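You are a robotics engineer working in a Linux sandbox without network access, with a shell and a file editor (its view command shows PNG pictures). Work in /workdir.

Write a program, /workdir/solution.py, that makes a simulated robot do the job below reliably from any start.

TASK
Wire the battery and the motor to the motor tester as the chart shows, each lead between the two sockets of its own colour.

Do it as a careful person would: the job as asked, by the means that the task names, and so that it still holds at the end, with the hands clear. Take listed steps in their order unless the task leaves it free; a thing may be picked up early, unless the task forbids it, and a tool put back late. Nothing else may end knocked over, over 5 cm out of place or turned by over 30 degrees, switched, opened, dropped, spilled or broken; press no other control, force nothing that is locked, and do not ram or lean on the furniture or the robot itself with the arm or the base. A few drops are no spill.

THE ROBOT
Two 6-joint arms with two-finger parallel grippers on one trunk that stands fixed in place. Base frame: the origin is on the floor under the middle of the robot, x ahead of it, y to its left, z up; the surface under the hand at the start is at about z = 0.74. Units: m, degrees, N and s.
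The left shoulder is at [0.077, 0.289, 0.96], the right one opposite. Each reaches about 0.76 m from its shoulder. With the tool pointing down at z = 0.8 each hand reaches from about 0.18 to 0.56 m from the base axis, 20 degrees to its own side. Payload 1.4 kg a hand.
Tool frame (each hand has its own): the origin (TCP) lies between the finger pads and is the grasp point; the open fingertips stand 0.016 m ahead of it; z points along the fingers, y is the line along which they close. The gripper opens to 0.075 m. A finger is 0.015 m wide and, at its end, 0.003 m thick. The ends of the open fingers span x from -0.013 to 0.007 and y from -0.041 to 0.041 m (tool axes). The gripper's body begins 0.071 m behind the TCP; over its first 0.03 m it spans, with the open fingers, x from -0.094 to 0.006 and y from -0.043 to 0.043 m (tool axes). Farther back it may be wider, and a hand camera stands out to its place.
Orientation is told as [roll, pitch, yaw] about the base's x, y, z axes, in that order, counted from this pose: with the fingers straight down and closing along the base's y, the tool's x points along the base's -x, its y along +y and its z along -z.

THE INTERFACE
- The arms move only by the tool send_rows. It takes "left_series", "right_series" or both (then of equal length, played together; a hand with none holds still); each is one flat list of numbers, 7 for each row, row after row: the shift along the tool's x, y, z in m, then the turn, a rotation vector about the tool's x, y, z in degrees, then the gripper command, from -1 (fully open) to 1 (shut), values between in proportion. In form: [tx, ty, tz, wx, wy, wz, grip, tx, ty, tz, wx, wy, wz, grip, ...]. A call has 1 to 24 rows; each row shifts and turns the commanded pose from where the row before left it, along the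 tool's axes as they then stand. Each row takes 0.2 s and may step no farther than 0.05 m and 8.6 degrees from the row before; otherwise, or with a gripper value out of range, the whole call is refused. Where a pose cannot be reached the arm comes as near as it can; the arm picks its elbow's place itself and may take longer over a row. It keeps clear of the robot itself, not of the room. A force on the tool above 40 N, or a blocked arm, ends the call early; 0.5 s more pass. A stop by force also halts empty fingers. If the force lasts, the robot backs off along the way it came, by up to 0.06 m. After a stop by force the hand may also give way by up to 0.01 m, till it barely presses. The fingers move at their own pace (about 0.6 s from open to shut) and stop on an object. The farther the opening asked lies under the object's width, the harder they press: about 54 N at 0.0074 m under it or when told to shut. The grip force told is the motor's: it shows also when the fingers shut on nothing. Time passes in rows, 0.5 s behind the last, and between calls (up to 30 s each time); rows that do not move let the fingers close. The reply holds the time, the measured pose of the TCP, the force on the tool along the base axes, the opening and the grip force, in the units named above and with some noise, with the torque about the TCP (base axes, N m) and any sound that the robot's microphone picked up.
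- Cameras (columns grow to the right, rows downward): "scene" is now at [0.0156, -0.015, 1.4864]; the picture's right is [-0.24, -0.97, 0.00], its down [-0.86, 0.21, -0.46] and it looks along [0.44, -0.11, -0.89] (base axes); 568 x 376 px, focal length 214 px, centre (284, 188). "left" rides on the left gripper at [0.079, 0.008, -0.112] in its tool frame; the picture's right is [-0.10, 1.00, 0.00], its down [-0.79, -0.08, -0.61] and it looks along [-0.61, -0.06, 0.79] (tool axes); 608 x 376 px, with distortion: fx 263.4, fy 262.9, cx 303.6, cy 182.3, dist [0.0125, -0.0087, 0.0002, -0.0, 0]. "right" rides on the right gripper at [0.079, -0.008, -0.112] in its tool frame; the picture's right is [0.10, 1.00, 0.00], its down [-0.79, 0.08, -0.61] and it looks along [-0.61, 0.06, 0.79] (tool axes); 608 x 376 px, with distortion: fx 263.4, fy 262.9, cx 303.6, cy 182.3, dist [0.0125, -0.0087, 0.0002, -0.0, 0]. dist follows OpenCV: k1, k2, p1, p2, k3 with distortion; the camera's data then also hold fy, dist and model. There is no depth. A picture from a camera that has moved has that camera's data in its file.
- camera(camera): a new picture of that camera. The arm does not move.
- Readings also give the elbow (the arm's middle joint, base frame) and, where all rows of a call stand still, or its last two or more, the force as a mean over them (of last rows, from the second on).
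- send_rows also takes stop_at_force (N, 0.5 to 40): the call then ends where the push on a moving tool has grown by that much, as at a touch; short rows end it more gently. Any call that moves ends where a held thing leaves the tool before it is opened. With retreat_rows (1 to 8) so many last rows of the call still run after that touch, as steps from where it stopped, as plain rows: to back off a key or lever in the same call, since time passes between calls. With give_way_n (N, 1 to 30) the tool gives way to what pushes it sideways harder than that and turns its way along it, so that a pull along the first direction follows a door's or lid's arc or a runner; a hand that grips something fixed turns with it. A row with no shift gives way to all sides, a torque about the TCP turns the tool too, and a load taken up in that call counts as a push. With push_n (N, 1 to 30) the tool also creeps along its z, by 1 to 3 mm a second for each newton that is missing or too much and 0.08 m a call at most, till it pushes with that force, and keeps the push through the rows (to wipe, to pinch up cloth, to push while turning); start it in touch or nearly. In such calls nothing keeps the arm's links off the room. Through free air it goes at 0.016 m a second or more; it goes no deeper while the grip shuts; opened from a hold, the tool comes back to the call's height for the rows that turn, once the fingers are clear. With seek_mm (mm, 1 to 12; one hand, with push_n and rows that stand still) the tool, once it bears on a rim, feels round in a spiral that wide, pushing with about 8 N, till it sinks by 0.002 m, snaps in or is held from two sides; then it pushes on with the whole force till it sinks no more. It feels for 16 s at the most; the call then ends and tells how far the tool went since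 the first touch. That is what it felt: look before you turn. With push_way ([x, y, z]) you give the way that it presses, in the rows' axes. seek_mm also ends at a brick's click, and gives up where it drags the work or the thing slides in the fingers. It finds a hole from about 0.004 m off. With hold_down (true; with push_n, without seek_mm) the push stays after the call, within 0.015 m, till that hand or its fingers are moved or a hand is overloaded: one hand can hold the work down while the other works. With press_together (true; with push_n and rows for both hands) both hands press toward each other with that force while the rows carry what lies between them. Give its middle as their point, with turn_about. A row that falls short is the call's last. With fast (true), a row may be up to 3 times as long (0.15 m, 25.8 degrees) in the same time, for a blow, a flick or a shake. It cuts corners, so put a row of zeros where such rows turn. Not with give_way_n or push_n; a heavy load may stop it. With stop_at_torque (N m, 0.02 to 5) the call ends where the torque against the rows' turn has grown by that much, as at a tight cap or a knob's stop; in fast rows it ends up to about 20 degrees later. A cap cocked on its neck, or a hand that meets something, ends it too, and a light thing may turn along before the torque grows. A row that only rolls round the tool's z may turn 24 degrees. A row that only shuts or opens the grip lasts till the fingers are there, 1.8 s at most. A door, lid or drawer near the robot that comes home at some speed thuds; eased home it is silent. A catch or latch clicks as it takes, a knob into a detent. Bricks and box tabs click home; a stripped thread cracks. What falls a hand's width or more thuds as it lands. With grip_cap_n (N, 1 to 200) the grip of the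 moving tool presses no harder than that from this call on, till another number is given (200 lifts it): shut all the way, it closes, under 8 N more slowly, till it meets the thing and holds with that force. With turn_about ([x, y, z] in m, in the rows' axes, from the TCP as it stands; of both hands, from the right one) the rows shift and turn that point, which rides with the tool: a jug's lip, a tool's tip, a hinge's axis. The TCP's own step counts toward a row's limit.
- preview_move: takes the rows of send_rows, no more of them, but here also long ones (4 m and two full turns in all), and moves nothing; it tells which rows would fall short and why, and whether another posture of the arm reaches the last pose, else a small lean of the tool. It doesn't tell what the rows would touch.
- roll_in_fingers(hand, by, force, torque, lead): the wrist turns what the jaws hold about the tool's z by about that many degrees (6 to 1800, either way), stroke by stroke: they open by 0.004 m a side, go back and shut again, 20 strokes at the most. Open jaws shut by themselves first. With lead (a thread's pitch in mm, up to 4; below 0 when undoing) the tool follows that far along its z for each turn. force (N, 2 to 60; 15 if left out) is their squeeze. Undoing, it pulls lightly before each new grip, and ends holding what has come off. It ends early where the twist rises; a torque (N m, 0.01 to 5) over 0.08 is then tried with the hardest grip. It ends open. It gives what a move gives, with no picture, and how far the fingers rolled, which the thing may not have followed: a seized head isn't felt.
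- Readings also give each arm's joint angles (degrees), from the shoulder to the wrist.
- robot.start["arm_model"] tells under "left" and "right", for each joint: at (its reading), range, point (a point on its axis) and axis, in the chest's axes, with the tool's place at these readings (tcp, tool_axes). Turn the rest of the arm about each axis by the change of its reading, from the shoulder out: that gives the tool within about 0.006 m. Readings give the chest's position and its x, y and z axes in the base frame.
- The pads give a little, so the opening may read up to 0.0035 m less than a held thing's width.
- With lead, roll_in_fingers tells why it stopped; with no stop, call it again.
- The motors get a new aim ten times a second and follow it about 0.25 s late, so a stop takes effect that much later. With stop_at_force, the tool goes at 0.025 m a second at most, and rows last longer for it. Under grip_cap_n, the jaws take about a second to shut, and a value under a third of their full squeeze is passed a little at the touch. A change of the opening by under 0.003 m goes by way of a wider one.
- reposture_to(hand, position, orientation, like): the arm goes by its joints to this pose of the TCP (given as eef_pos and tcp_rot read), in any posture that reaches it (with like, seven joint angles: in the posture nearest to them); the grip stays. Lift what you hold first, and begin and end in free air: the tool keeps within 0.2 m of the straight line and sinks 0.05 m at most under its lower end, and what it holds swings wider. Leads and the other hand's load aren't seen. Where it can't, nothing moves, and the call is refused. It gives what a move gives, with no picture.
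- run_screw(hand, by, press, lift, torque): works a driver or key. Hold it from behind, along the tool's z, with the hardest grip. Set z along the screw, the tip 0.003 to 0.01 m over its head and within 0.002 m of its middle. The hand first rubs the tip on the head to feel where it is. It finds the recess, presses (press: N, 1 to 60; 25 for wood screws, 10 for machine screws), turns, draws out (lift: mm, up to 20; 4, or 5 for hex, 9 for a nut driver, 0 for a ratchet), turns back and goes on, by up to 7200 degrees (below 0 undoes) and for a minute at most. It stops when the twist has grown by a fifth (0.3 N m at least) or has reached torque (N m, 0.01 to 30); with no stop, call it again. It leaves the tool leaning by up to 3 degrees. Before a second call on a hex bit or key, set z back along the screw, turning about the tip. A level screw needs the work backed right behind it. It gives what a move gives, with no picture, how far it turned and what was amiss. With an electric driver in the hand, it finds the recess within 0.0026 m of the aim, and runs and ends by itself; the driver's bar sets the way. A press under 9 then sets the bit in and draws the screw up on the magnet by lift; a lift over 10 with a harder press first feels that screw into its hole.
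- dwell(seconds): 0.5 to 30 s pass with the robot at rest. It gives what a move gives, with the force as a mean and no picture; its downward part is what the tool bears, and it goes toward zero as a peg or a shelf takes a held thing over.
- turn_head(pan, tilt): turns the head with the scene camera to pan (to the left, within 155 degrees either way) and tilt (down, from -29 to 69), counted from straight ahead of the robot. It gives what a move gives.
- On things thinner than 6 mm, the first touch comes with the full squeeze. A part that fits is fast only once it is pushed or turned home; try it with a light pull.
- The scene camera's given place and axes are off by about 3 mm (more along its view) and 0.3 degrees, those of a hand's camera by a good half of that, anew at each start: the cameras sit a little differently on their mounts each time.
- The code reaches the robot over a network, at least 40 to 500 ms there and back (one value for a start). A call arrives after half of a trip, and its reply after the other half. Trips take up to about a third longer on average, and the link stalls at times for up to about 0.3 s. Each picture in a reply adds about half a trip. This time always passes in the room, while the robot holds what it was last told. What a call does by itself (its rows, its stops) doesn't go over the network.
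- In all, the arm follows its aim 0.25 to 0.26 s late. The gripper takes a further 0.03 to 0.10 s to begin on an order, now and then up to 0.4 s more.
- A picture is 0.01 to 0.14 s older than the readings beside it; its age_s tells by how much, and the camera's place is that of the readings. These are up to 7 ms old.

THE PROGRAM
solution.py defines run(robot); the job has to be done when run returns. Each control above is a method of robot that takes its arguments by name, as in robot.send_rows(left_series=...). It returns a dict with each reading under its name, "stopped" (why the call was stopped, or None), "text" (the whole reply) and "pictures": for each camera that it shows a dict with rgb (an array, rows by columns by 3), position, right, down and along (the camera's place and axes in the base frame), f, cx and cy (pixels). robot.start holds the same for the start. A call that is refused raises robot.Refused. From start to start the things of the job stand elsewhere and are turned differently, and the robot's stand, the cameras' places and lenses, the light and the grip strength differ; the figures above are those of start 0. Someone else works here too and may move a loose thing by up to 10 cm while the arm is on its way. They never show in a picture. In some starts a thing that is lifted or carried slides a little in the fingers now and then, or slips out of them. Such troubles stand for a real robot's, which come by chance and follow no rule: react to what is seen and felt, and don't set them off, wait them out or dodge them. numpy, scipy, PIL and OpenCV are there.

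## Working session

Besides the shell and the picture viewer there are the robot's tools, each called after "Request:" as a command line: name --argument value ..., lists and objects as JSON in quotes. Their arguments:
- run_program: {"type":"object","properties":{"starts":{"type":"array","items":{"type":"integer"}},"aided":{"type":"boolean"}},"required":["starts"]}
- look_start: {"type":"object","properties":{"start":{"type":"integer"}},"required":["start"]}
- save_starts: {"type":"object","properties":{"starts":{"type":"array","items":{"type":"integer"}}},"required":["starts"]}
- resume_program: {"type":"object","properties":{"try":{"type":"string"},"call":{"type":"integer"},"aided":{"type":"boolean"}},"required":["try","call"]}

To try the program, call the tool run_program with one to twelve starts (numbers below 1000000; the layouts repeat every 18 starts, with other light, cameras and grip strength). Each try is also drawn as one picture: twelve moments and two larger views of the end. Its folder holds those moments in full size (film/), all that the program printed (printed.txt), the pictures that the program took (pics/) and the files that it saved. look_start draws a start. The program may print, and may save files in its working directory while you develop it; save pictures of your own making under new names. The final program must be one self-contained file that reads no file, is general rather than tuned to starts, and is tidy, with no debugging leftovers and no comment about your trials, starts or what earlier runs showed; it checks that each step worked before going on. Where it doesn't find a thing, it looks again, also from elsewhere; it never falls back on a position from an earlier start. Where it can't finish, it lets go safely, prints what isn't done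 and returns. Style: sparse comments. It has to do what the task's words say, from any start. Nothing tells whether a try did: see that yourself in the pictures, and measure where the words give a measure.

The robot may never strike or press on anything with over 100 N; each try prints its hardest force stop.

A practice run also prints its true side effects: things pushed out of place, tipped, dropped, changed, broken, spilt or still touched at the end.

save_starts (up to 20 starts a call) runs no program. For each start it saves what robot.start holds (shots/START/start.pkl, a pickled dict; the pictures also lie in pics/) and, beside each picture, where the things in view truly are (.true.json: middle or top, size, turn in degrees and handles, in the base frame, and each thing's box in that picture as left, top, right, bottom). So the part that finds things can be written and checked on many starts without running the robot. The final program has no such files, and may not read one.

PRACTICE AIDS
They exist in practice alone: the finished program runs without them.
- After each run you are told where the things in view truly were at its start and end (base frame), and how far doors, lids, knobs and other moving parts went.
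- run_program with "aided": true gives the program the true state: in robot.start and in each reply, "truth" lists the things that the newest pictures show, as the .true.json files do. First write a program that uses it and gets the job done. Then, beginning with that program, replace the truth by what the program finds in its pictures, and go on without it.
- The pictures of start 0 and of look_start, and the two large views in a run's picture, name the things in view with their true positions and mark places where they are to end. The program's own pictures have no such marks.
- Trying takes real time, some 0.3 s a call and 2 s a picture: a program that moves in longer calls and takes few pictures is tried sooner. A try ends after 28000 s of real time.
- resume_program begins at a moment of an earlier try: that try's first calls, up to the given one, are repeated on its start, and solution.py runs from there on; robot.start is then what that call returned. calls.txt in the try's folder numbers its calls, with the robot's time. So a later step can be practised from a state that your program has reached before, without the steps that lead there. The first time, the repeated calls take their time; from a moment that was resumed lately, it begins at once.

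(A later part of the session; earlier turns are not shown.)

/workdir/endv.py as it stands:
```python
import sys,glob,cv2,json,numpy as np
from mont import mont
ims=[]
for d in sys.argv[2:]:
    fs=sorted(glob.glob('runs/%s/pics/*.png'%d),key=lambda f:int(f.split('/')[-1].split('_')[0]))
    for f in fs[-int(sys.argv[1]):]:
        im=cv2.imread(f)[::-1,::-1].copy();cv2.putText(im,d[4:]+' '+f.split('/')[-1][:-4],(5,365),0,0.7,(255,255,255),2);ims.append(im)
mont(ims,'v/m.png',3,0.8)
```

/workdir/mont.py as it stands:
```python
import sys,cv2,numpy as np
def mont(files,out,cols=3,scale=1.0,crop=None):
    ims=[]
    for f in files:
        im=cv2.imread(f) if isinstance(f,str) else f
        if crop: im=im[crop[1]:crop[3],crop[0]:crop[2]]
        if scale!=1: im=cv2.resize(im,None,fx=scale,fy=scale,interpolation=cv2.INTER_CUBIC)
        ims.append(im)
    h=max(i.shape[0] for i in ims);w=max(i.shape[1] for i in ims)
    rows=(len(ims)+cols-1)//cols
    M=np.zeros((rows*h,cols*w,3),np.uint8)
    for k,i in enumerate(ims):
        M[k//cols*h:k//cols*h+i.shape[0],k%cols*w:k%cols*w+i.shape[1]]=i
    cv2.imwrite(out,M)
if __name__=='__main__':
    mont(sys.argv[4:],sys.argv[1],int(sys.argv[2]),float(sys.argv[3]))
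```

View /workdir/v/m.png

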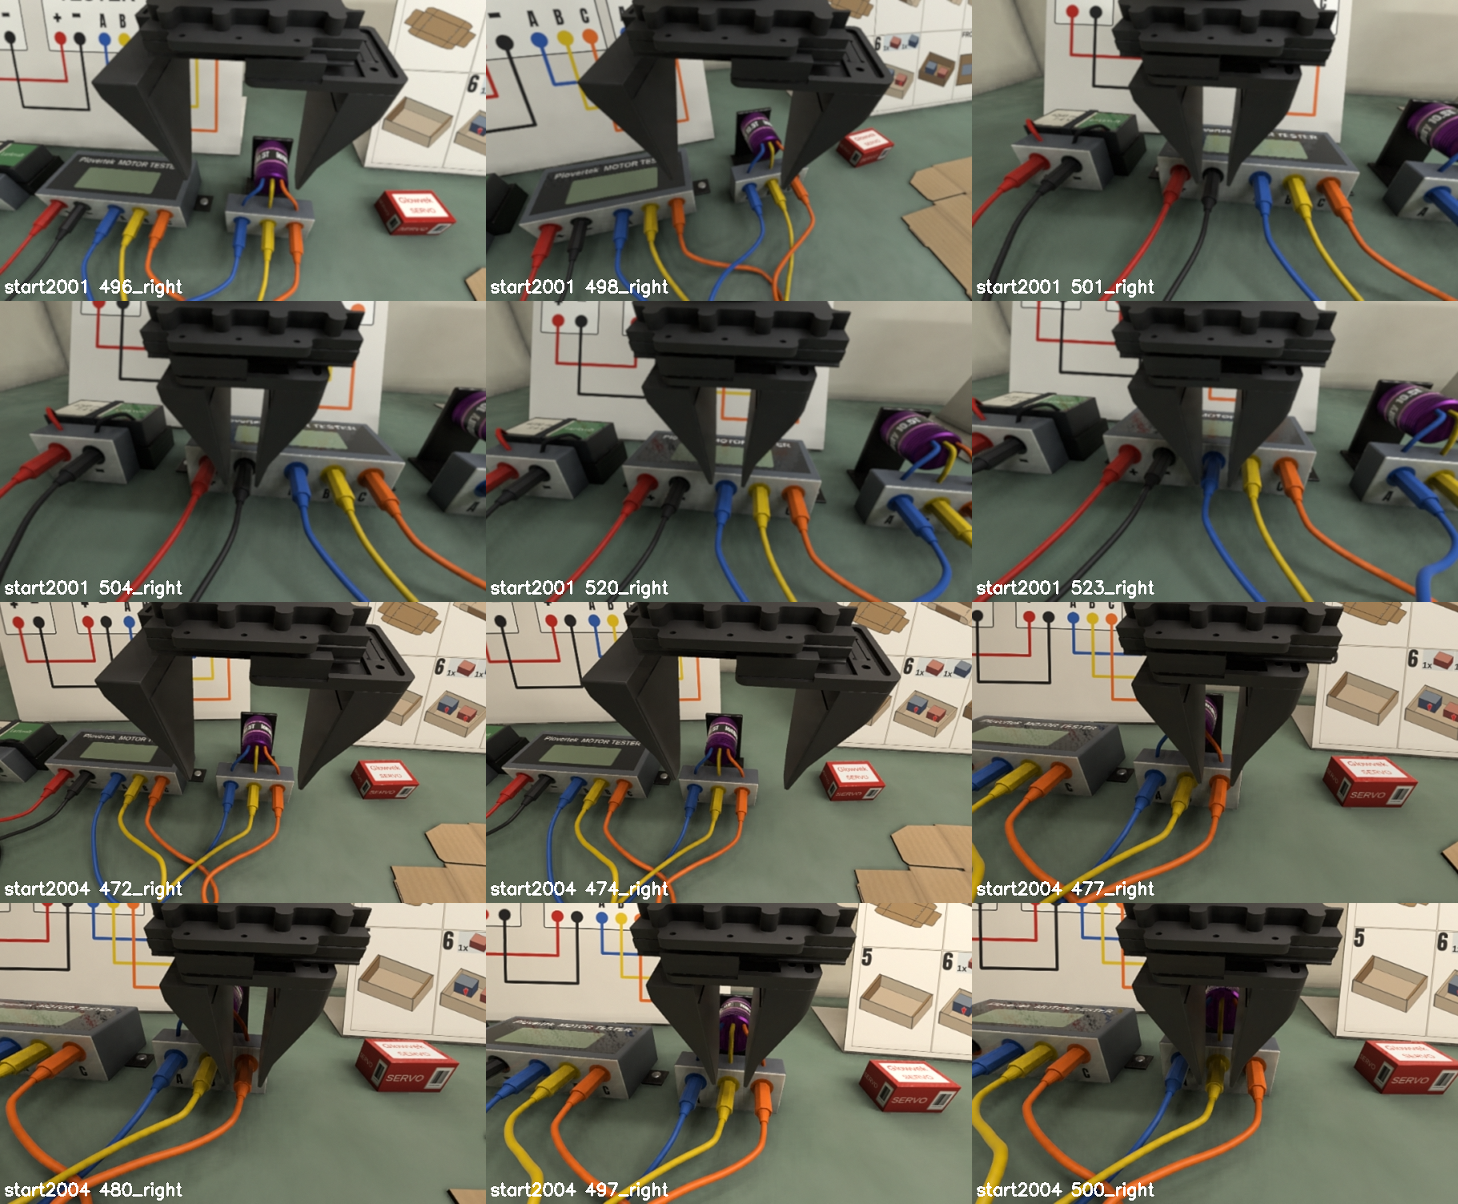

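Request:
run_program --starts '[2012,2013,2014,2015,2016,2017,2019,2022,2024,2026,2029,2031]' --aided false

```text
start 2012: the program ran to its end; ended at 582 s after 358 calls; force stops 0; side effects: none; picture: runs/024_start2012/film.png
truly, at the start (base frame, m): black lead middle [0.241, 0.11, 0.743]; black plug middle [0.331, 0.13, 0.746], turned -92.0 degrees; black plug middle [0.329, 0.082, 0.746], turned -92.0 degrees; orange lead middle [0.311, -0.035, 0.744]; orange plug middle [0.378, 0.029, 0.746], turned -63.0 degrees; orange plug middle [0.402, -0.014, 0.746], turned -62.0 degrees; red lead middle [0.293, -0.06, 0.743]; red plug middle [0.384, -0.071, 0.746], turned -113.0 degrees; red plug middle [0.366, -0.118, 0.746], turned -113.0 degrees; blue lead middle [0.343, -0.184, 0.743]; blue plug middle [0.425, -0.141, 0.746], turned -77.0 degrees; blue plug middle [0.436, -0.187, 0.746], turned -77.0 degrees; yellow lead middle [0.282, -0.293, 0.743]; yellow plug middle [0.363, -0.248, 0.746], turned -76.0 degrees; yellow plug middle [0.375, -0.295, 0.746], turned -76.0 degrees; brown card tray left inner wall middle [0.363, -0.436, 0.741], turned to 0.0 degrees (shut 90.0, open 0.0)
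truly, at the end (base frame, m): black lead middle [0.396, 0.006, 0.76]; black plug middle [0.481, 0.07, 0.77], turned -89.0 degrees; black plug middle [0.481, -0.056, 0.77], turned -90.0 degrees; orange lead middle [0.409, -0.231, 0.769]; orange plug middle [0.48, -0.293, 0.77], turned -91.0 degrees; orange plug middle [0.481, -0.152, 0.77], turned -89.0 degrees; red lead middle [0.414, 0.046, 0.758]; red plug middle [0.48, -0.028, 0.77], turned -91.0 degrees; red plug middle [0.481, 0.1, 0.77], turned -88.0 degrees; blue lead middle [0.4, -0.168, 0.754]; blue plug middle [0.481, -0.096, 0.77], turned -89.0 degrees; blue plug middle [0.481, -0.237, 0.77], turned -91.0 degrees; yellow lead middle [0.399, -0.194, 0.756]; yellow plug middle [0.48, -0.124, 0.77], turned -89.0 degrees; yellow plug middle [0.481, -0.265, 0.77], turned -90.0 degrees; brown card tray left inner wall middle [0.363, -0.436, 0.741], turned to 0.0 degrees (shut 90.0, open 0.0)
truly, parts that move: brown card tray left inner wall turns from 90 (shut) to 0 (open) degrees: 0 at the start, 0 to 0 on the way, 0 at the end; brown card tray left front ear turns from 90 (shut) to 0 (open) degrees: 0 at the start, 0 to 0 on the way, 0 at the end

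start 2013: the program ran to its end; ended at 1124 s after 588 calls; force stops 0; side effects: none; picture: runs/024_start2013/film.png
truly, at the start (base frame, m): black lead middle [0.274, 0.194, 0.743]; black plug middle [0.34, 0.259, 0.746], turned -59.0 degrees; black plug middle [0.363, 0.219, 0.746], turned -59.0 degrees; orange lead middle [0.352, 0.181, 0.744]; orange plug middle [0.44, 0.191, 0.746], turned -96.0 degrees; orange plug middle [0.441, 0.177, 0.746], turned -79.0 degrees; red lead middle [0.352, 0.028, 0.749]; red plug middle [0.433, 0.072, 0.746], turned -77.0 degrees; red plug middle [0.443, 0.025, 0.746], turned -77.0 degrees; blue lead middle [0.241, 0.042, 0.743]; blue plug middle [0.332, 0.059, 0.746], turned -95.0 degrees; blue plug middle [0.328, 0.011, 0.746], turned -95.0 degrees; yellow lead middle [0.246, -0.036, 0.743]; yellow plug middle [0.339, -0.04, 0.746], turned -107.0 degrees; yellow plug middle [0.324, -0.086, 0.746], turned -107.0 degrees; brown card tray left inner wall middle [0.363, -0.286, 0.741], turned to 0.0 degrees (shut 90.0, open 0.0)
truly, at the end (base frame, m): black lead middle [0.4, 0.143, 0.761]; black plug middle [0.481, 0.22, 0.77], turned -89.0 degrees; black plug middle [0.481, 0.094, 0.77], turned -90.0 degrees; orange lead middle [0.415, -0.081, 0.759]; orange plug middle [0.481, -0.143, 0.77], turned -90.0 degrees; orange plug middle [0.481, -0.002, 0.77], turned -89.0 degrees; red lead middle [0.411, 0.194, 0.769]; red plug middle [0.481, 0.122, 0.77], turned -91.0 degrees; red plug middle [0.48, 0.25, 0.77], turned -90.0 degrees; blue lead middle [0.412, -0.017, 0.765]; blue plug middle [0.481, -0.087, 0.77], turned -90.0 degrees; blue plug middle [0.481, 0.054, 0.77], turned -89.0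 degrees; yellow lead middle [0.403, -0.043, 0.752]; yellow plug middle [0.48, 0.026, 0.77], turned -90.0 degrees; yellow plug middle [0.481, -0.115, 0.77], turned -91.0 degrees; brown card tray left front ear middle [0.274, -0.347, 0.741], turned to 0.0 degrees (shut 90.0, open 0.0)
truly, parts that move: brown card tray left inner wall turns from 90 (shut) to 0 (open) degrees: 0 at the start, 0 to 0 on the way, 0 at the end; brown card tray left front ear turns from 90 (shut) to 0 (open) degrees: 0 at the start, 0 to 0 on the way, 0 at the end

start 2014: the program ran to its end; ended at 756 s after 409 calls; force stops 0; side effects: none; picture: runs/024_start2014/film.png
truly, at the start (base frame, m): black lead middle [0.31, 0.174, 0.743]; black plug middle [0.396, 0.206, 0.746], turned -84.0 degrees; black plug middle [0.401, 0.159, 0.746], turned -84.0 degrees; orange lead middle [0.274, 0.111, 0.743]; orange plug middle [0.366, 0.125, 0.746], turned -96.0 degrees; orange plug middle [0.361, 0.078, 0.746], turned -96.0 degrees; red lead middle [0.214, -0.026, 0.743]; red plug middle [0.293, 0.023, 0.746], turned -74.0 degrees; red plug middle [0.307, -0.023, 0.746], turned -74.0 degrees; blue lead middle [0.282, -0.062, 0.743]; blue plug middle [0.377, -0.052, 0.746], turned -111.0 degrees; blue plug middle [0.36, -0.097, 0.746], turned -111.0 degrees; yellow lead middle [0.308, -0.262, 0.743]; yellow plug middle [0.386, -0.212, 0.746], turned -72.0 degrees; yellow plug middle [0.401, -0.257, 0.746], turned -72.0 degrees; brown card tray left inner wall middle [0.313, -0.336, 0.741], turned to 0.0 degrees (shut 90.0, open 0.0)
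truly, at the end (base frame, m): black lead middle [0.347, 0.106, 0.759]; black plug middle [0.43, 0.17, 0.77], turned -89.0 degrees; black plug middle [0.431, 0.044, 0.77], turned -90.0 degrees; orange lead middle [0.359, -0.122, 0.766]; orange plug middle [0.431, -0.193, 0.77], turned -91.0 degrees; orange plug middle [0.431, -0.052, 0.77], turned -89.0 degrees; red lead middle [0.347, 0.136, 0.76]; red plug middle [0.43, 0.2, 0.77], turned -89.0 degrees; red plug middle [0.431, 0.072, 0.77], turned -90.0 degrees; blue lead middle [0.351, -0.074, 0.756]; blue plug middle [0.431, 0.004, 0.77], turned -90.0 degrees; blue plug middle [0.431, -0.137, 0.77], turned -91.0 degrees; yellow lead middle [0.356, -0.1, 0.765]; yellow plug middle [0.43, -0.165, 0.77], turned -90.0 degrees; yellow plug middle [0.431, -0.024, 0.77], turned -89.0 degrees; brown card tray left inner wall middle [0.313, -0.336, 0.741], turned to -0.0 degrees (shut 90.0, open 0.0)
truly, parts that move: brown card tray left inner wall turns from 90 (shut) to 0 (open) degrees: 0 at the start, 0 to 0 on the way, -0 at the end; brown card tray left wall top turns from 90 (shut) to 0 (open) degrees: -0 at the start, -0 to -0 on the way, -0 at the end

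start 2015: the program ran to its end; ended at 893 s after 488 calls; force stops 0; side effects: none; picture: runs/024_start2015/film.png
truly, at the start (base frame, m): black lead middle [0.339, 0.206, 0.743]; black plug middle [0.404, 0.272, 0.746], turned -59.0 degrees; black plug middle [0.428, 0.231, 0.746], turned -60.0 degrees; orange lead middle [0.275, 0.196, 0.744]; orange plug middle [0.36, 0.16, 0.746], turned -127.0 degrees; orange plug middle [0.331, 0.122, 0.746], turned -128.0 degrees; red lead middle [0.341, 0.075, 0.743]; red plug middle [0.433, 0.074, 0.746], turned -105.0 degrees; red plug middle [0.42, 0.028, 0.746], turned -105.0 degrees; blue lead middle [0.277, -0.074, 0.743]; blue plug middle [0.355, -0.024, 0.746], turned -72.0 degrees; blue plug middle [0.369, -0.07, 0.746], turned -72.0 degrees; yellow lead middle [0.354, -0.157, 0.743]; yellow plug middle [0.436, -0.113, 0.746], turned -77.0 degrees; yellow plug middle [0.447, -0.16, 0.746], turned -77.0 degrees; brown card tray left inner wall middle [0.363, -0.286, 0.741], turned to 0.0 degrees (shut 90.0, open 0.0)
truly, at the end (base frame, m): black lead middle [0.41, 0.153, 0.758]; black plug middle [0.481, 0.094, 0.77], turned -91.0 degrees; black plug middle [0.481, 0.22, 0.77], turned -89.0 degrees; orange lead middle [0.406, -0.076, 0.768]; orange plug middle [0.481, -0.143, 0.77], turned -90.0 degrees; orange plug middle [0.481, -0.002, 0.77], turned -89.0 degrees; red lead middle [0.412, 0.189, 0.765]; red plug middle [0.481, 0.122, 0.77], turned -90.0 degrees; red plug middle [0.481, 0.25, 0.77], turned -89.0 degrees; blue lead middle [0.4, -0.016, 0.755]; blue plug middle [0.481, 0.054, 0.77], turned -89.0 degrees; blue plug middle [0.481, -0.087, 0.77], turned -91.0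 degrees; yellow lead middle [0.399, -0.045, 0.756]; yellow plug middle [0.481, 0.026, 0.77], turned -89.0 degrees; yellow plug middle [0.481, -0.115, 0.77], turned -90.0 degrees; brown card tray left front ear middle [0.274, -0.347, 0.741], turned to 0.0 degrees (shut 90.0, open 0.0)
truly, parts that move: brown card tray left inner wall turns from 90 (shut) to 0 (open) degrees: 0 at the start, 0 to 0 on the way, 0 at the end; brown card tray left front ear turns from 90 (shut) to 0 (open) degrees: 0 at the start, 0 to 0 on the way, 0 at the end

start 2016: the program ran to its end; ended at 753 s after 445 calls; force stops 0; side effects: none; picture: runs/024_start2016/film.png
truly, at the start (base frame, m): black lead middle [0.349, 0.218, 0.743]; black plug middle [0.438, 0.244, 0.746], turned -89.0 degrees; black plug middle [0.439, 0.196, 0.746], turned -89.0 degrees; orange lead middle [0.321, 0.086, 0.743]; orange plug middle [0.412, 0.064, 0.746], turned -118.0 degrees; orange plug middle [0.389, 0.022, 0.746], turned -118.0 degrees; red lead middle [0.356, -0.057, 0.743]; red plug middle [0.444, -0.027, 0.746], turned -86.0 degrees; red plug middle [0.447, -0.074, 0.746], turned -86.0 degrees; blue lead middle [0.301, -0.125, 0.743]; blue plug middle [0.393, -0.114, 0.746], turned -98.0 degrees; blue plug middle [0.386, -0.162, 0.746], turned -98.0 degrees; yellow lead middle [0.295, -0.308, 0.743]; yellow plug middle [0.36, -0.242, 0.746], turned -59.0 degrees; yellow plug middle [0.385, -0.284, 0.746], turned -59.0 degrees; brown card tray left inner wall middle [0.363, -0.386, 0.741], turned to 0.0 degrees (shut 90.0, open 0.0)
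truly, at the end (base frame, m): black lead middle [0.409, 0.054, 0.763]; black plug middle [0.481, -0.006, 0.77], turned -91.0 degrees; black plug middle [0.481, 0.12, 0.77], turned -88.0 degrees; orange lead middle [0.404, -0.169, 0.772]; orange plug middle [0.481, -0.243, 0.77], turned -91.0 degrees; orange plug middle [0.481, -0.102, 0.77], turned -90.0 degrees; red lead middle [0.409, 0.085, 0.757]; red plug middle [0.481, 0.022, 0.77], turned -90.0 degrees; red plug middle [0.481, 0.15, 0.77], turned -89.0 degrees; blue lead middle [0.399, -0.117, 0.759]; blue plug middle [0.481, -0.046, 0.77], turned -90.0 degrees; blue plug middle [0.481, -0.187, 0.77], turned -90.0 degrees; yellow lead middle [0.413, -0.147, 0.761]; yellow plug middle [0.481, -0.215, 0.77], turned -91.0 degrees; yellow plug middle [0.481, -0.074, 0.77], turned -89.0 degrees; brown card tray left inner wall middle [0.363, -0.386, 0.741], turned to 0.0 degrees (shut 90.0, open 0.0)
truly, parts that move: brown card tray left inner wall turns from 90 (shut) to 0 (open) degrees: 0 at the start, 0 to 0 on the way, 0 at the end; brown card tray left front ear turns from 90 (shut) to 0 (open) degrees: 0 at the start, 0 to 0 on the way, 0 at the end

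start 2017: the program ran to its end; ended at 619 s after 388 calls; force stops 0; side effects: none; picture: runs/024_start2017/film.png
truly, at the start (base frame, m): black lead middle [0.283, 0.241, 0.743]; black plug middle [0.371, 0.272, 0.746], turned -86.0 degrees; black plug middle [0.374, 0.224, 0.746], turned -86.0 degrees; orange lead middle [0.369, 0.152, 0.743]; orange plug middle [0.458, 0.177, 0.746], turned -89.0 degrees; orange plug middle [0.459, 0.129, 0.746], turned -89.0 degrees; red lead middle [0.343, 0.057, 0.743]; red plug middle [0.43, 0.091, 0.746], turned -84.0 degrees; red plug middle [0.435, 0.043, 0.746], turned -84.0 degrees; blue lead middle [0.317, -0.016, 0.743]; blue plug middle [0.406, 0.01, 0.746], turned -88.0 degrees; blue plug middle [0.407, -0.038, 0.746], turned -88.0 degrees; yellow lead middle [0.302, -0.116, 0.743]; yellow plug middle [0.395, -0.108, 0.746], turned -100.0 degrees; yellow plug middle [0.387, -0.155, 0.746], turned -100.0 degrees; brown card tray front wall middle [0.323, -0.47, 0.741], turned to 0.0 degrees (shut 90.0, open 0.0)
truly, at the end (base frame, m): black lead middle [0.466, 0.151, 0.759]; black plug middle [0.531, 0.095, 0.77], turned -91.0 degrees; black plug middle [0.531, 0.22, 0.77], turned -89.0 degrees; orange lead middle [0.456, -0.074, 0.769]; orange plug middle [0.531, -0.143, 0.77], turned -90.0 degrees; orange plug middle [0.531, -0.002, 0.77], turned -89.0 degrees; red lead middle [0.446, 0.185, 0.766]; red plug middle [0.53, 0.25, 0.77], turned -89.0 degrees; red plug middle [0.531, 0.122, 0.77], turned -90.0 degrees; blue lead middle [0.45, -0.017, 0.755]; blue plug middle [0.531, 0.054, 0.77], turned -89.0 degrees; blue plug middle [0.531, -0.087, 0.77], turned -90.0 degrees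; yellow lead middle [0.448, -0.044, 0.758]; yellow plug middle [0.531, 0.026, 0.77], turned -90.0 degrees; yellow plug middle [0.531, -0.115, 0.77], turned -90.0 degrees; brown card tray left front ear middle [0.324, -0.347, 0.741], turned to 0.0 degrees (shut 90.0, open 0.0)
truly, parts that move: brown card tray front wall turns from 90 (shut) to 0 (open) degrees: 0 at the start, 0 to 0 on the way, 0 at the end; brown card tray left front ear turns from 90 (shut) to 0 (open) degrees: 0 at the start, 0 to 0 on the way, 0 at the end; brown card tray left inner wall turns from 90 (shut) to 0 (open) degrees: 0 at the start, 0 to 0 on the way, 0 at the end

start 2019: the program ran to its end; ended at 665 s after 394 calls; force stops 0; side effects: none; picture: runs/024_start2019/film.png
truly, at the start (base frame, m): black lead middle [0.219, 0.197, 0.743]; black plug middle [0.311, 0.205, 0.746], turned -100.0 degrees; black plug middle [0.303, 0.158, 0.746], turned -100.0 degrees; orange lead middle [0.33, 0.082, 0.743]; orange plug middle [0.418, 0.113, 0.746], turned -86.0 degrees; orange plug middle [0.422, 0.065, 0.746], turned -86.0 degrees; red lead middle [0.271, -0.02, 0.743]; red plug middle [0.339, 0.046, 0.746], turned -59.0 degrees; red plug middle [0.36, 0.001, 0.746], turned -60.0 degrees; blue lead middle [0.352, -0.009, 0.743]; blue plug middle [0.445, -0.01, 0.746], turned -106.0 degrees; blue plug middle [0.432, -0.056, 0.746], turned -105.0 degrees; yellow lead middle [0.334, -0.092, 0.743]; yellow plug middle [0.422, -0.121, 0.746], turned -123.0 degrees; yellow plug middle [0.396, -0.161, 0.746], turned -123.0 degrees; brown card tray left inner wall middle [0.363, -0.336, 0.741], turned to 0.0 degrees (shut 90.0, open 0.0)
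truly, at the end (base frame, m): black lead middle [0.408, 0.105, 0.763]; black plug middle [0.481, 0.044, 0.77], turned -90.0 degrees; black plug middle [0.48, 0.17, 0.77], turned -89.0 degrees; orange lead middle [0.414, -0.125, 0.76]; orange plug middle [0.481, -0.193, 0.77], turned -90.0 degrees; orange plug middle [0.481, -0.052, 0.77], turned -89.0 degrees; red lead middle [0.398, 0.134, 0.756]; red plug middle [0.48, 0.2, 0.77], turned -89.0 degrees; red plug middle [0.481, 0.072, 0.77], turned -90.0 degrees; blue lead middle [0.399, -0.066, 0.76]; blue plug middle [0.481, 0.004, 0.77], turned -90.0 degrees; blue plug middle [0.481, -0.137, 0.77], turned -90.0 degrees; yellow lead middle [0.399, -0.098, 0.755]; yellow plug middle [0.48, -0.024, 0.77], turned -89.0 degrees; yellow plug middle [0.481, -0.165, 0.77], turned -90.0 degrees; brown card tray left front ear middle [0.274, -0.397, 0.741], turned to 0.0 degrees (shut 90.0, open 0.0)
truly, parts that move: brown card tray left inner wall turns from 90 (shut) to 0 (open) degrees: 0 at the start, 0 to 0 on the way, 0 at the end; brown card tray left front ear turns from 90 (shut) to 0 (open) degrees: 0 at the start, 0 to 0 on the way, 0 at the end

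start 2022: the program ran to its end; ended at 796 s after 501 calls; force stops 0; side effects: none; picture: runs/024_start2022/film.png
truly, at the start (base frame, m): black lead middle [0.385, 0.33, 0.743]; black plug middle [0.471, 0.297, 0.746], turned -126.0 degrees; black plug middle [0.443, 0.258, 0.746], turned -126.0 degrees; orange lead middle [0.402, 0.123, 0.743]; orange plug middle [0.473, 0.177, 0.746], turned -62.0 degrees; orange plug middle [0.496, 0.135, 0.746], turned -62.0 degrees; red lead middle [0.315, 0.084, 0.743]; red plug middle [0.407, 0.079, 0.746], turned -108.0 degrees; red plug middle [0.392, 0.033, 0.746], turned -108.0 degrees; blue lead middle [0.406, -0.029, 0.743]; blue plug middle [0.485, 0.029, 0.746], turned -66.0 degrees; blue plug middle [0.491, -0.018, 0.746], turned -63.0 degrees; yellow lead middle [0.399, -0.142, 0.746]; yellow plug middle [0.483, -0.111, 0.746], turned 121.0 degrees; yellow plug middle [0.48, -0.135, 0.748], turned 82.0 degrees; brown card tray front wall middle [0.323, -0.47, 0.741], turned to 0.0 degrees (shut 90.0, open 0.0)
truly, at the end (base frame, m): black lead middle [0.461, 0.153, 0.758]; black plug middle [0.531, 0.094, 0.77], turned -90.0 degrees; black plug middle [0.531, 0.22, 0.77], turned -88.0 degrees; orange lead middle [0.466, -0.063, 0.763]; orange plug middle [0.531, -0.142, 0.77], turned -92.0 degrees; orange plug middle [0.531, -0.002, 0.77], turned -90.0 degrees; red lead middle [0.446, 0.186, 0.763]; red plug middle [0.531, 0.25, 0.77], turned -89.0 degrees; red plug middle [0.531, 0.122, 0.77], turned -90.0 degrees; blue lead middle [0.45, -0.016, 0.755]; blue plug middle [0.531, 0.054, 0.77], turned -90.0 degrees; blue plug middle [0.531, -0.087, 0.77], turned -91.0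 degrees; yellow lead middle [0.469, -0.048, 0.768]; yellow plug middle [0.531, -0.115, 0.77], turned 89.0 degrees; yellow plug middle [0.531, 0.026, 0.77], turned 91.0 degrees; brown card tray left front ear middle [0.324, -0.347, 0.741], turned to 0.0 degrees (shut 90.0, open 0.0)
truly, parts that move: brown card tray front wall turns from 90 (shut) to 0 (open) degrees: 0 at the start, 0 to 0 on the way, 0 at the end; brown card tray left front ear turns from 90 (shut) to 0 (open) degrees: 0 at the start, 0 to 0 on the way, 0 at the end; brown card tray left inner wall turns from 90 (shut) to 0 (open) degrees: 0 at the start, 0 to 0 on the way, 0 at the end

start 2024: the program ran to its end; ended at 940 s after 548 calls; force stops 0; side effects: none; picture: runs/024_start2024/film.png
truly, at the start (base frame, m): black lead middle [0.218, 0.256, 0.743]; black plug middle [0.31, 0.259, 0.746], turned -103.0 degrees; black plug middle [0.3, 0.213, 0.746], turned -103.0 degrees; orange lead middle [0.305, 0.137, 0.745]; orange plug middle [0.39, 0.165, 0.746], turned -85.0 degrees; orange plug middle [0.394, 0.118, 0.746], turned -85.0 degrees; red lead middle [0.235, 0.143, 0.743]; red plug middle [0.326, 0.16, 0.746], turned -95.0 degrees; red plug middle [0.322, 0.112, 0.746], turned -95.0 degrees; blue lead middle [0.25, 0.026, 0.743]; blue plug middle [0.34, 0.046, 0.746], turned -92.0 degrees; blue plug middle [0.338, -0.002, 0.746], turned -92.0 degrees; yellow lead middle [0.26, -0.108, 0.743]; yellow plug middle [0.346, -0.073, 0.746], turned -83.0 degrees; yellow plug middle [0.352, -0.12, 0.746], turned -83.0 degrees; brown card tray left inner wall middle [0.313, -0.286, 0.741], turned to 0.0 degrees (shut 90.0, open 0.0)
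truly, at the end (base frame, m): black lead middle [0.348, 0.168, 0.764]; black plug middle [0.43, 0.22, 0.77], turned -90.0 degrees; black plug middle [0.431, 0.095, 0.77], turned -91.0 degrees; orange lead middle [0.361, -0.073, 0.765]; orange plug middle [0.431, -0.143, 0.77], turned -91.0 degrees; orange plug middle [0.431, -0.002, 0.77], turned -89.0 degrees; red lead middle [0.347, 0.182, 0.765]; red plug middle [0.43, 0.25, 0.77], turned -89.0 degrees; red plug middle [0.431, 0.122, 0.77], turned -90.0 degrees; blue lead middle [0.35, -0.017, 0.755]; blue plug middle [0.431, 0.054, 0.77], turned -89.0 degrees; blue plug middle [0.431, -0.087, 0.77], turned -91.0 degrees; yellow lead middle [0.353, -0.042, 0.764]; yellow plug middle [0.431, -0.115, 0.77], turned -90.0 degrees; yellow plug middle [0.431, 0.026, 0.77], turned -89.0 degrees; brown card tray left front ear middle [0.224, -0.347, 0.741], turned to 0.0 degrees (shut 90.0, open 0.0)
truly, parts that move: brown card tray left inner wall turns from 90 (shut) to 0 (open) degrees: 0 at the start, 0 to 0 on the way, 0 at the end; brown card tray left outer wall turns from 90 (shut) to 0 (open) degrees: 0 at the start, 0 to 0 on the way, 0 at the end; brown card tray left front ear turns from 90 (shut) to 0 (open) degrees: 0 at the start, 0 to 0 on the way, 0 at the end

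start 2026: the program ran to its end; ended at 989 s after 531 calls; force stops 0; side effects: none; picture: runs/024_start2026/film.png
truly, at the start (base frame, m): black lead middle [0.273, 0.119, 0.743]; black plug middle [0.363, 0.142, 0.746], turned -90.0 degrees; black plug middle [0.362, 0.094, 0.746], turned -90.0 degrees; orange lead middle [0.298, 0.001, 0.743]; orange plug middle [0.381, 0.042, 0.746], turned -78.0 degrees; orange plug middle [0.391, -0.005, 0.746], turned -79.0 degrees; red lead middle [0.241, -0.056, 0.743]; red plug middle [0.332, -0.038, 0.746], turned -93.0 degrees; red plug middle [0.327, -0.085, 0.746], turned -94.0 degrees; blue lead middle [0.265, -0.132, 0.743]; blue plug middle [0.358, -0.129, 0.746], turned -103.0 degrees; blue plug middle [0.347, -0.176, 0.746], turned -103.0 degrees; yellow lead middle [0.301, -0.216, 0.743]; yellow plug middle [0.388, -0.246, 0.746], turned -124.0 degrees; yellow plug middle [0.361, -0.286, 0.746], turned -124.0 degrees; brown card tray left inner wall middle [0.313, -0.436, 0.741], turned to 0.0 degrees (shut 90.0, open 0.0)
truly, at the end (base frame, m): black lead middle [0.362, 0.003, 0.758]; black plug middle [0.431, -0.056, 0.77], turned -91.0 degrees; black plug middle [0.431, 0.07, 0.77], turned -89.0 degrees; orange lead middle [0.365, -0.216, 0.765]; orange plug middle [0.431, -0.293, 0.77], turned -91.0 degrees; orange plug middle [0.431, -0.152, 0.77], turned -90.0 degrees; red lead middle [0.347, 0.039, 0.763]; red plug middle [0.431, 0.1, 0.77], turned -89.0 degrees; red plug middle [0.431, -0.028, 0.77], turned -90.0 degrees; blue lead middle [0.351, -0.164, 0.754]; blue plug middle [0.431, -0.096, 0.77], turned -89.0 degrees; blue plug middle [0.431, -0.237, 0.77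], turned -90.0 degrees; yellow lead middle [0.37, -0.198, 0.768]; yellow plug middle [0.43, -0.125, 0.77], turned -88.0 degrees; yellow plug middle [0.431, -0.265, 0.77], turned -90.0 degrees; brown card tray left inner wall middle [0.313, -0.436, 0.741], turned to 0.0 degrees (shut 90.0, open 0.0)
truly, parts that move: brown card tray left inner wall turns from 90 (shut) to 0 (open) degrees: 0 at the start, 0 to 0 on the way, 0 at the end

start 2029: the program ran to its end; ended at 748 s after 446 calls; force stops 0; side effects: none; picture: runs/024_start2029/film.png
truly, at the start (base frame, m): black lead middle [0.266, 0.071, 0.744]; black plug middle [0.329, 0.137, 0.746], turned -59.0 degrees; black plug middle [0.355, 0.099, 0.746], turned -59.0 degrees; orange lead middle [0.258, 0.02, 0.744]; orange plug middle [0.351, 0.032, 0.746], turned -97.0 degrees; orange plug middle [0.343, -0.016, 0.746], turned -98.0 degrees; red lead middle [0.329, -0.109, 0.743]; red plug middle [0.415, -0.074, 0.746], turned -83.0 degrees; red plug middle [0.421, -0.122, 0.746], turned -83.0 degrees; blue lead middle [0.301, -0.193, 0.743]; blue plug middle [0.39, -0.168, 0.746], turned -89.0 degrees; blue plug middle [0.391, -0.216, 0.746], turned -89.0 degrees; yellow lead middle [0.233, -0.308, 0.743]; yellow plug middle [0.301, -0.244, 0.746], turned -62.0 degrees; yellow plug middle [0.324, -0.286, 0.746], turned -62.0 degrees; brown card tray left inner wall middle [0.363, -0.436, 0.741], turned to 0.0 degrees (shut 90.0, open 0.0)
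truly, at the end (base frame, m): black lead middle [0.416, -0.008, 0.758]; black plug middle [0.481, -0.056, 0.77], turned -91.0 degrees; black plug middle [0.481, 0.07, 0.77], turned -89.0 degrees; orange lead middle [0.413, -0.204, 0.762]; orange plug middle [0.481, -0.293, 0.77], turned -90.0 degrees; orange plug middle [0.481, -0.152, 0.77], turned -90.0 degrees; red lead middle [0.409, 0.039, 0.763]; red plug middle [0.481, -0.028, 0.77], turned -91.0 degrees; red plug middle [0.481, 0.1, 0.77], turned -88.0 degrees; blue lead middle [0.398, -0.165, 0.762]; blue plug middle [0.48, -0.096, 0.77], turned -89.0 degrees; blue plug middle [0.481, -0.237, 0.77], turned -91.0 degrees; yellow lead middle [0.411, -0.194, 0.764]; yellow plug middle [0.481, -0.265, 0.77], turned -91.0 degrees; yellow plug middle [0.481, -0.124, 0.77], turned -90.0 degrees; brown card tray left inner wall middle [0.363, -0.436, 0.741], turned to 0.0 degrees (shut 90.0, open 0.0)
truly, parts that move: brown card tray left inner wall turns from 90 (shut) to 0 (open) degrees: 0 at the start, 0 to 0 on the way, 0 at the end; brown card tray left front ear turns from 90 (shut) to 0 (open) degrees: 0 at the start, 0 to 0 on the way, 0 at the end

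start 2031: the program ran to its end; ended at 1626 s after 848 calls; force stops 0; side effects: none; picture: runs/024_start2031/film.png
truly, at the start (base frame, m): black lead middle [0.274, 0.194, 0.743]; black plug middle [0.34, 0.259, 0.746], turned -59.0 degrees; black plug middle [0.363, 0.219, 0.746], turned -59.0 degrees; orange lead middle [0.352, 0.181, 0.744]; orange plug middle [0.44, 0.191, 0.746], turned -96.0 degrees; orange plug middle [0.441, 0.177, 0.746], turned -79.0 degrees; red lead middle [0.352, 0.028, 0.749]; red plug middle [0.433, 0.072, 0.746], turned -77.0 degrees; red plug middle [0.443, 0.025, 0.746], turned -77.0 degrees; blue lead middle [0.241, 0.042, 0.743]; blue plug middle [0.332, 0.059, 0.746], turned -95.0 degrees; blue plug middle [0.328, 0.011, 0.746], turned -95.0 degrees; yellow lead middle [0.246, -0.036, 0.743]; yellow plug middle [0.339, -0.04, 0.746], turned -107.0 degrees; yellow plug middle [0.324, -0.086, 0.746], turned -107.0 degrees; brown card tray left inner wall middle [0.363, -0.286, 0.741], turned to 0.0 degrees (shut 90.0, open 0.0)
truly, at the end (base frame, m): black lead middle [0.43, 0.133, 0.763]; black plug middle [0.48, 0.22, 0.77], turned -89.0 degrees; black plug middle [0.481, 0.094, 0.77], turned -90.0 degrees; orange lead middle [0.409, -0.063, 0.759]; orange plug middle [0.481, -0.143, 0.77], turned -17.0 degrees; orange plug middle [0.481, -0.002, 0.77], turned -90.0 degrees; red lead middle [0.456, 0.159, 0.777]; red plug middle [0.481, 0.25, 0.77], turned -89.0 degrees; red plug middle [0.481, 0.122, 0.77], turned -90.0 degrees; blue lead middle [0.406, -0.017, 0.763]; blue plug middle [0.481, -0.087, 0.77], turned -91.0 degrees; blue plug middle [0.481, 0.054, 0.77], turned -89.0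 degrees; yellow lead middle [0.399, -0.048, 0.758]; yellow plug middle [0.481, 0.026, 0.77], turned -90.0 degrees; yellow plug middle [0.481, -0.115, 0.77], turned -90.0 degrees; brown card tray left front ear middle [0.274, -0.347, 0.741], turned to 0.0 degrees (shut 90.0, open 0.0)
truly, parts that move: brown card tray left inner wall turns from 90 (shut) to 0 (open) degrees: 0 at the start, 0 to 0 on the way, 0 at the end; brown card tray left front ear turns from 90 (shut) to 0 (open) degrees: 0 at the start, 0 to 0 on the way, 0 at the end
```

```bash
cd /workdir && cat src/*.py | cmp - solution.py && echo same && wc -l solution.py && grep -nE "open\(|pickle|truth|imwrite|np\.save|np\.load" solution.py | head; ls runs | tail -30; cat runs/024_start2031/printed.txt | tail -40
```

```text
same
1759 solution.py
022_start1032
022_start1044
022_start1053
022_start1056
022_start1059
022_start42
023_start2000
023_start2001
023_start2002
023_start2003
023_start2004
023_start2005
023_start2006
023_start2007
023_start2008
023_start2009
023_start2010
023_start2011
024_start2012
024_start2013
024_start2014
024_start2015
024_start2016
024_start2017
024_start2019
024_start2022
024_start2024
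024_start2026
024_start2029
024_start2031
```

```bash
cd /workdir && python3 endv.py 6 024_start2031; ls -la v/m.png; ls runs/024_start2031 runs/024_start2031/film
```

```text
-rw-r--r-- 1 agent agent 1379405 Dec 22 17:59 v/m.png
runs/024_start2031:
calls.txt
film
film.png
pics
printed.txt
solution.py

runs/024_start2031/film:
00_0s.png
01_49s.png
02_98s.png
03_162s.png
04_267s.png
05_409s.png
06_564s.png
07_740s.png
08_916s.png
09_1130s.png
10_1391s.png
11_1626s.png
```

View /workdir/v/m.png

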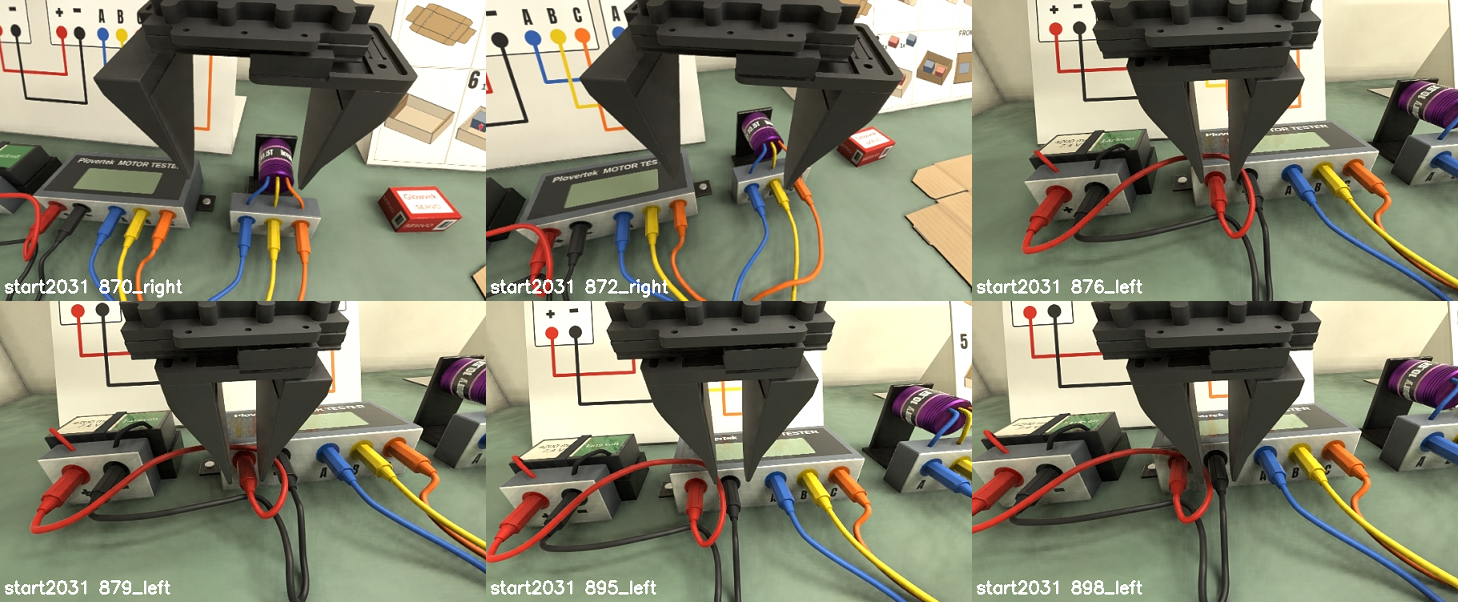

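View /workdir/runs/024_start2031/film.png

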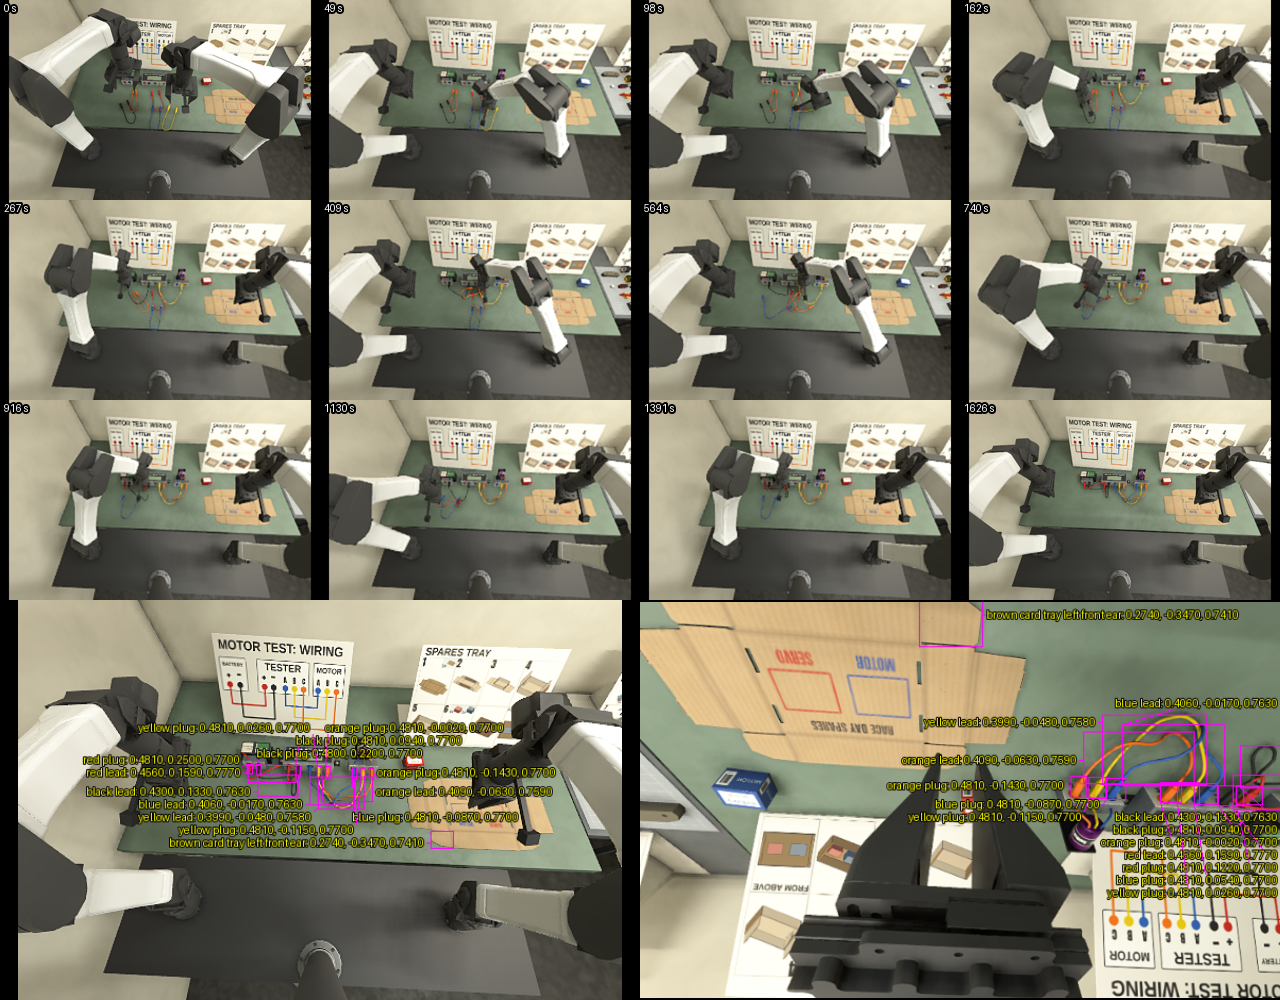

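```bash
cd /workdir && for d in runs/023_* runs/024_*; do cmp -s $d/solution.py solution.py && s=same || s=DIFF; echo "$d $s printed=$(wc -c < $d/printed.txt)"; done
```

```text
runs/023_start2000 same printed=0
runs/023_start2001 same printed=0
runs/023_start2002 same printed=0
runs/023_start2003 same printed=0
runs/023_start2004 same printed=0
runs/023_start2005 same printed=0
runs/023_start2006 same printed=0
runs/023_start2007 same printed=0
runs/023_start2008 same printed=0
runs/023_start2009 same printed=0
runs/023_start2010 same printed=0
runs/023_start2011 same printed=0
runs/024_start2012 same printed=0
runs/024_start2013 same printed=0
runs/024_start2014 same printed=0
runs/024_start2015 same printed=0
runs/024_start2016 same printed=0
runs/024_start2017 same printed=0
runs/024_start2019 same printed=0
runs/024_start2022 same printed=0
runs/024_start2024 same printed=0
runs/024_start2026 same printed=0
runs/024_start2029 same printed=0
runs/024_start2031 same printed=0
```

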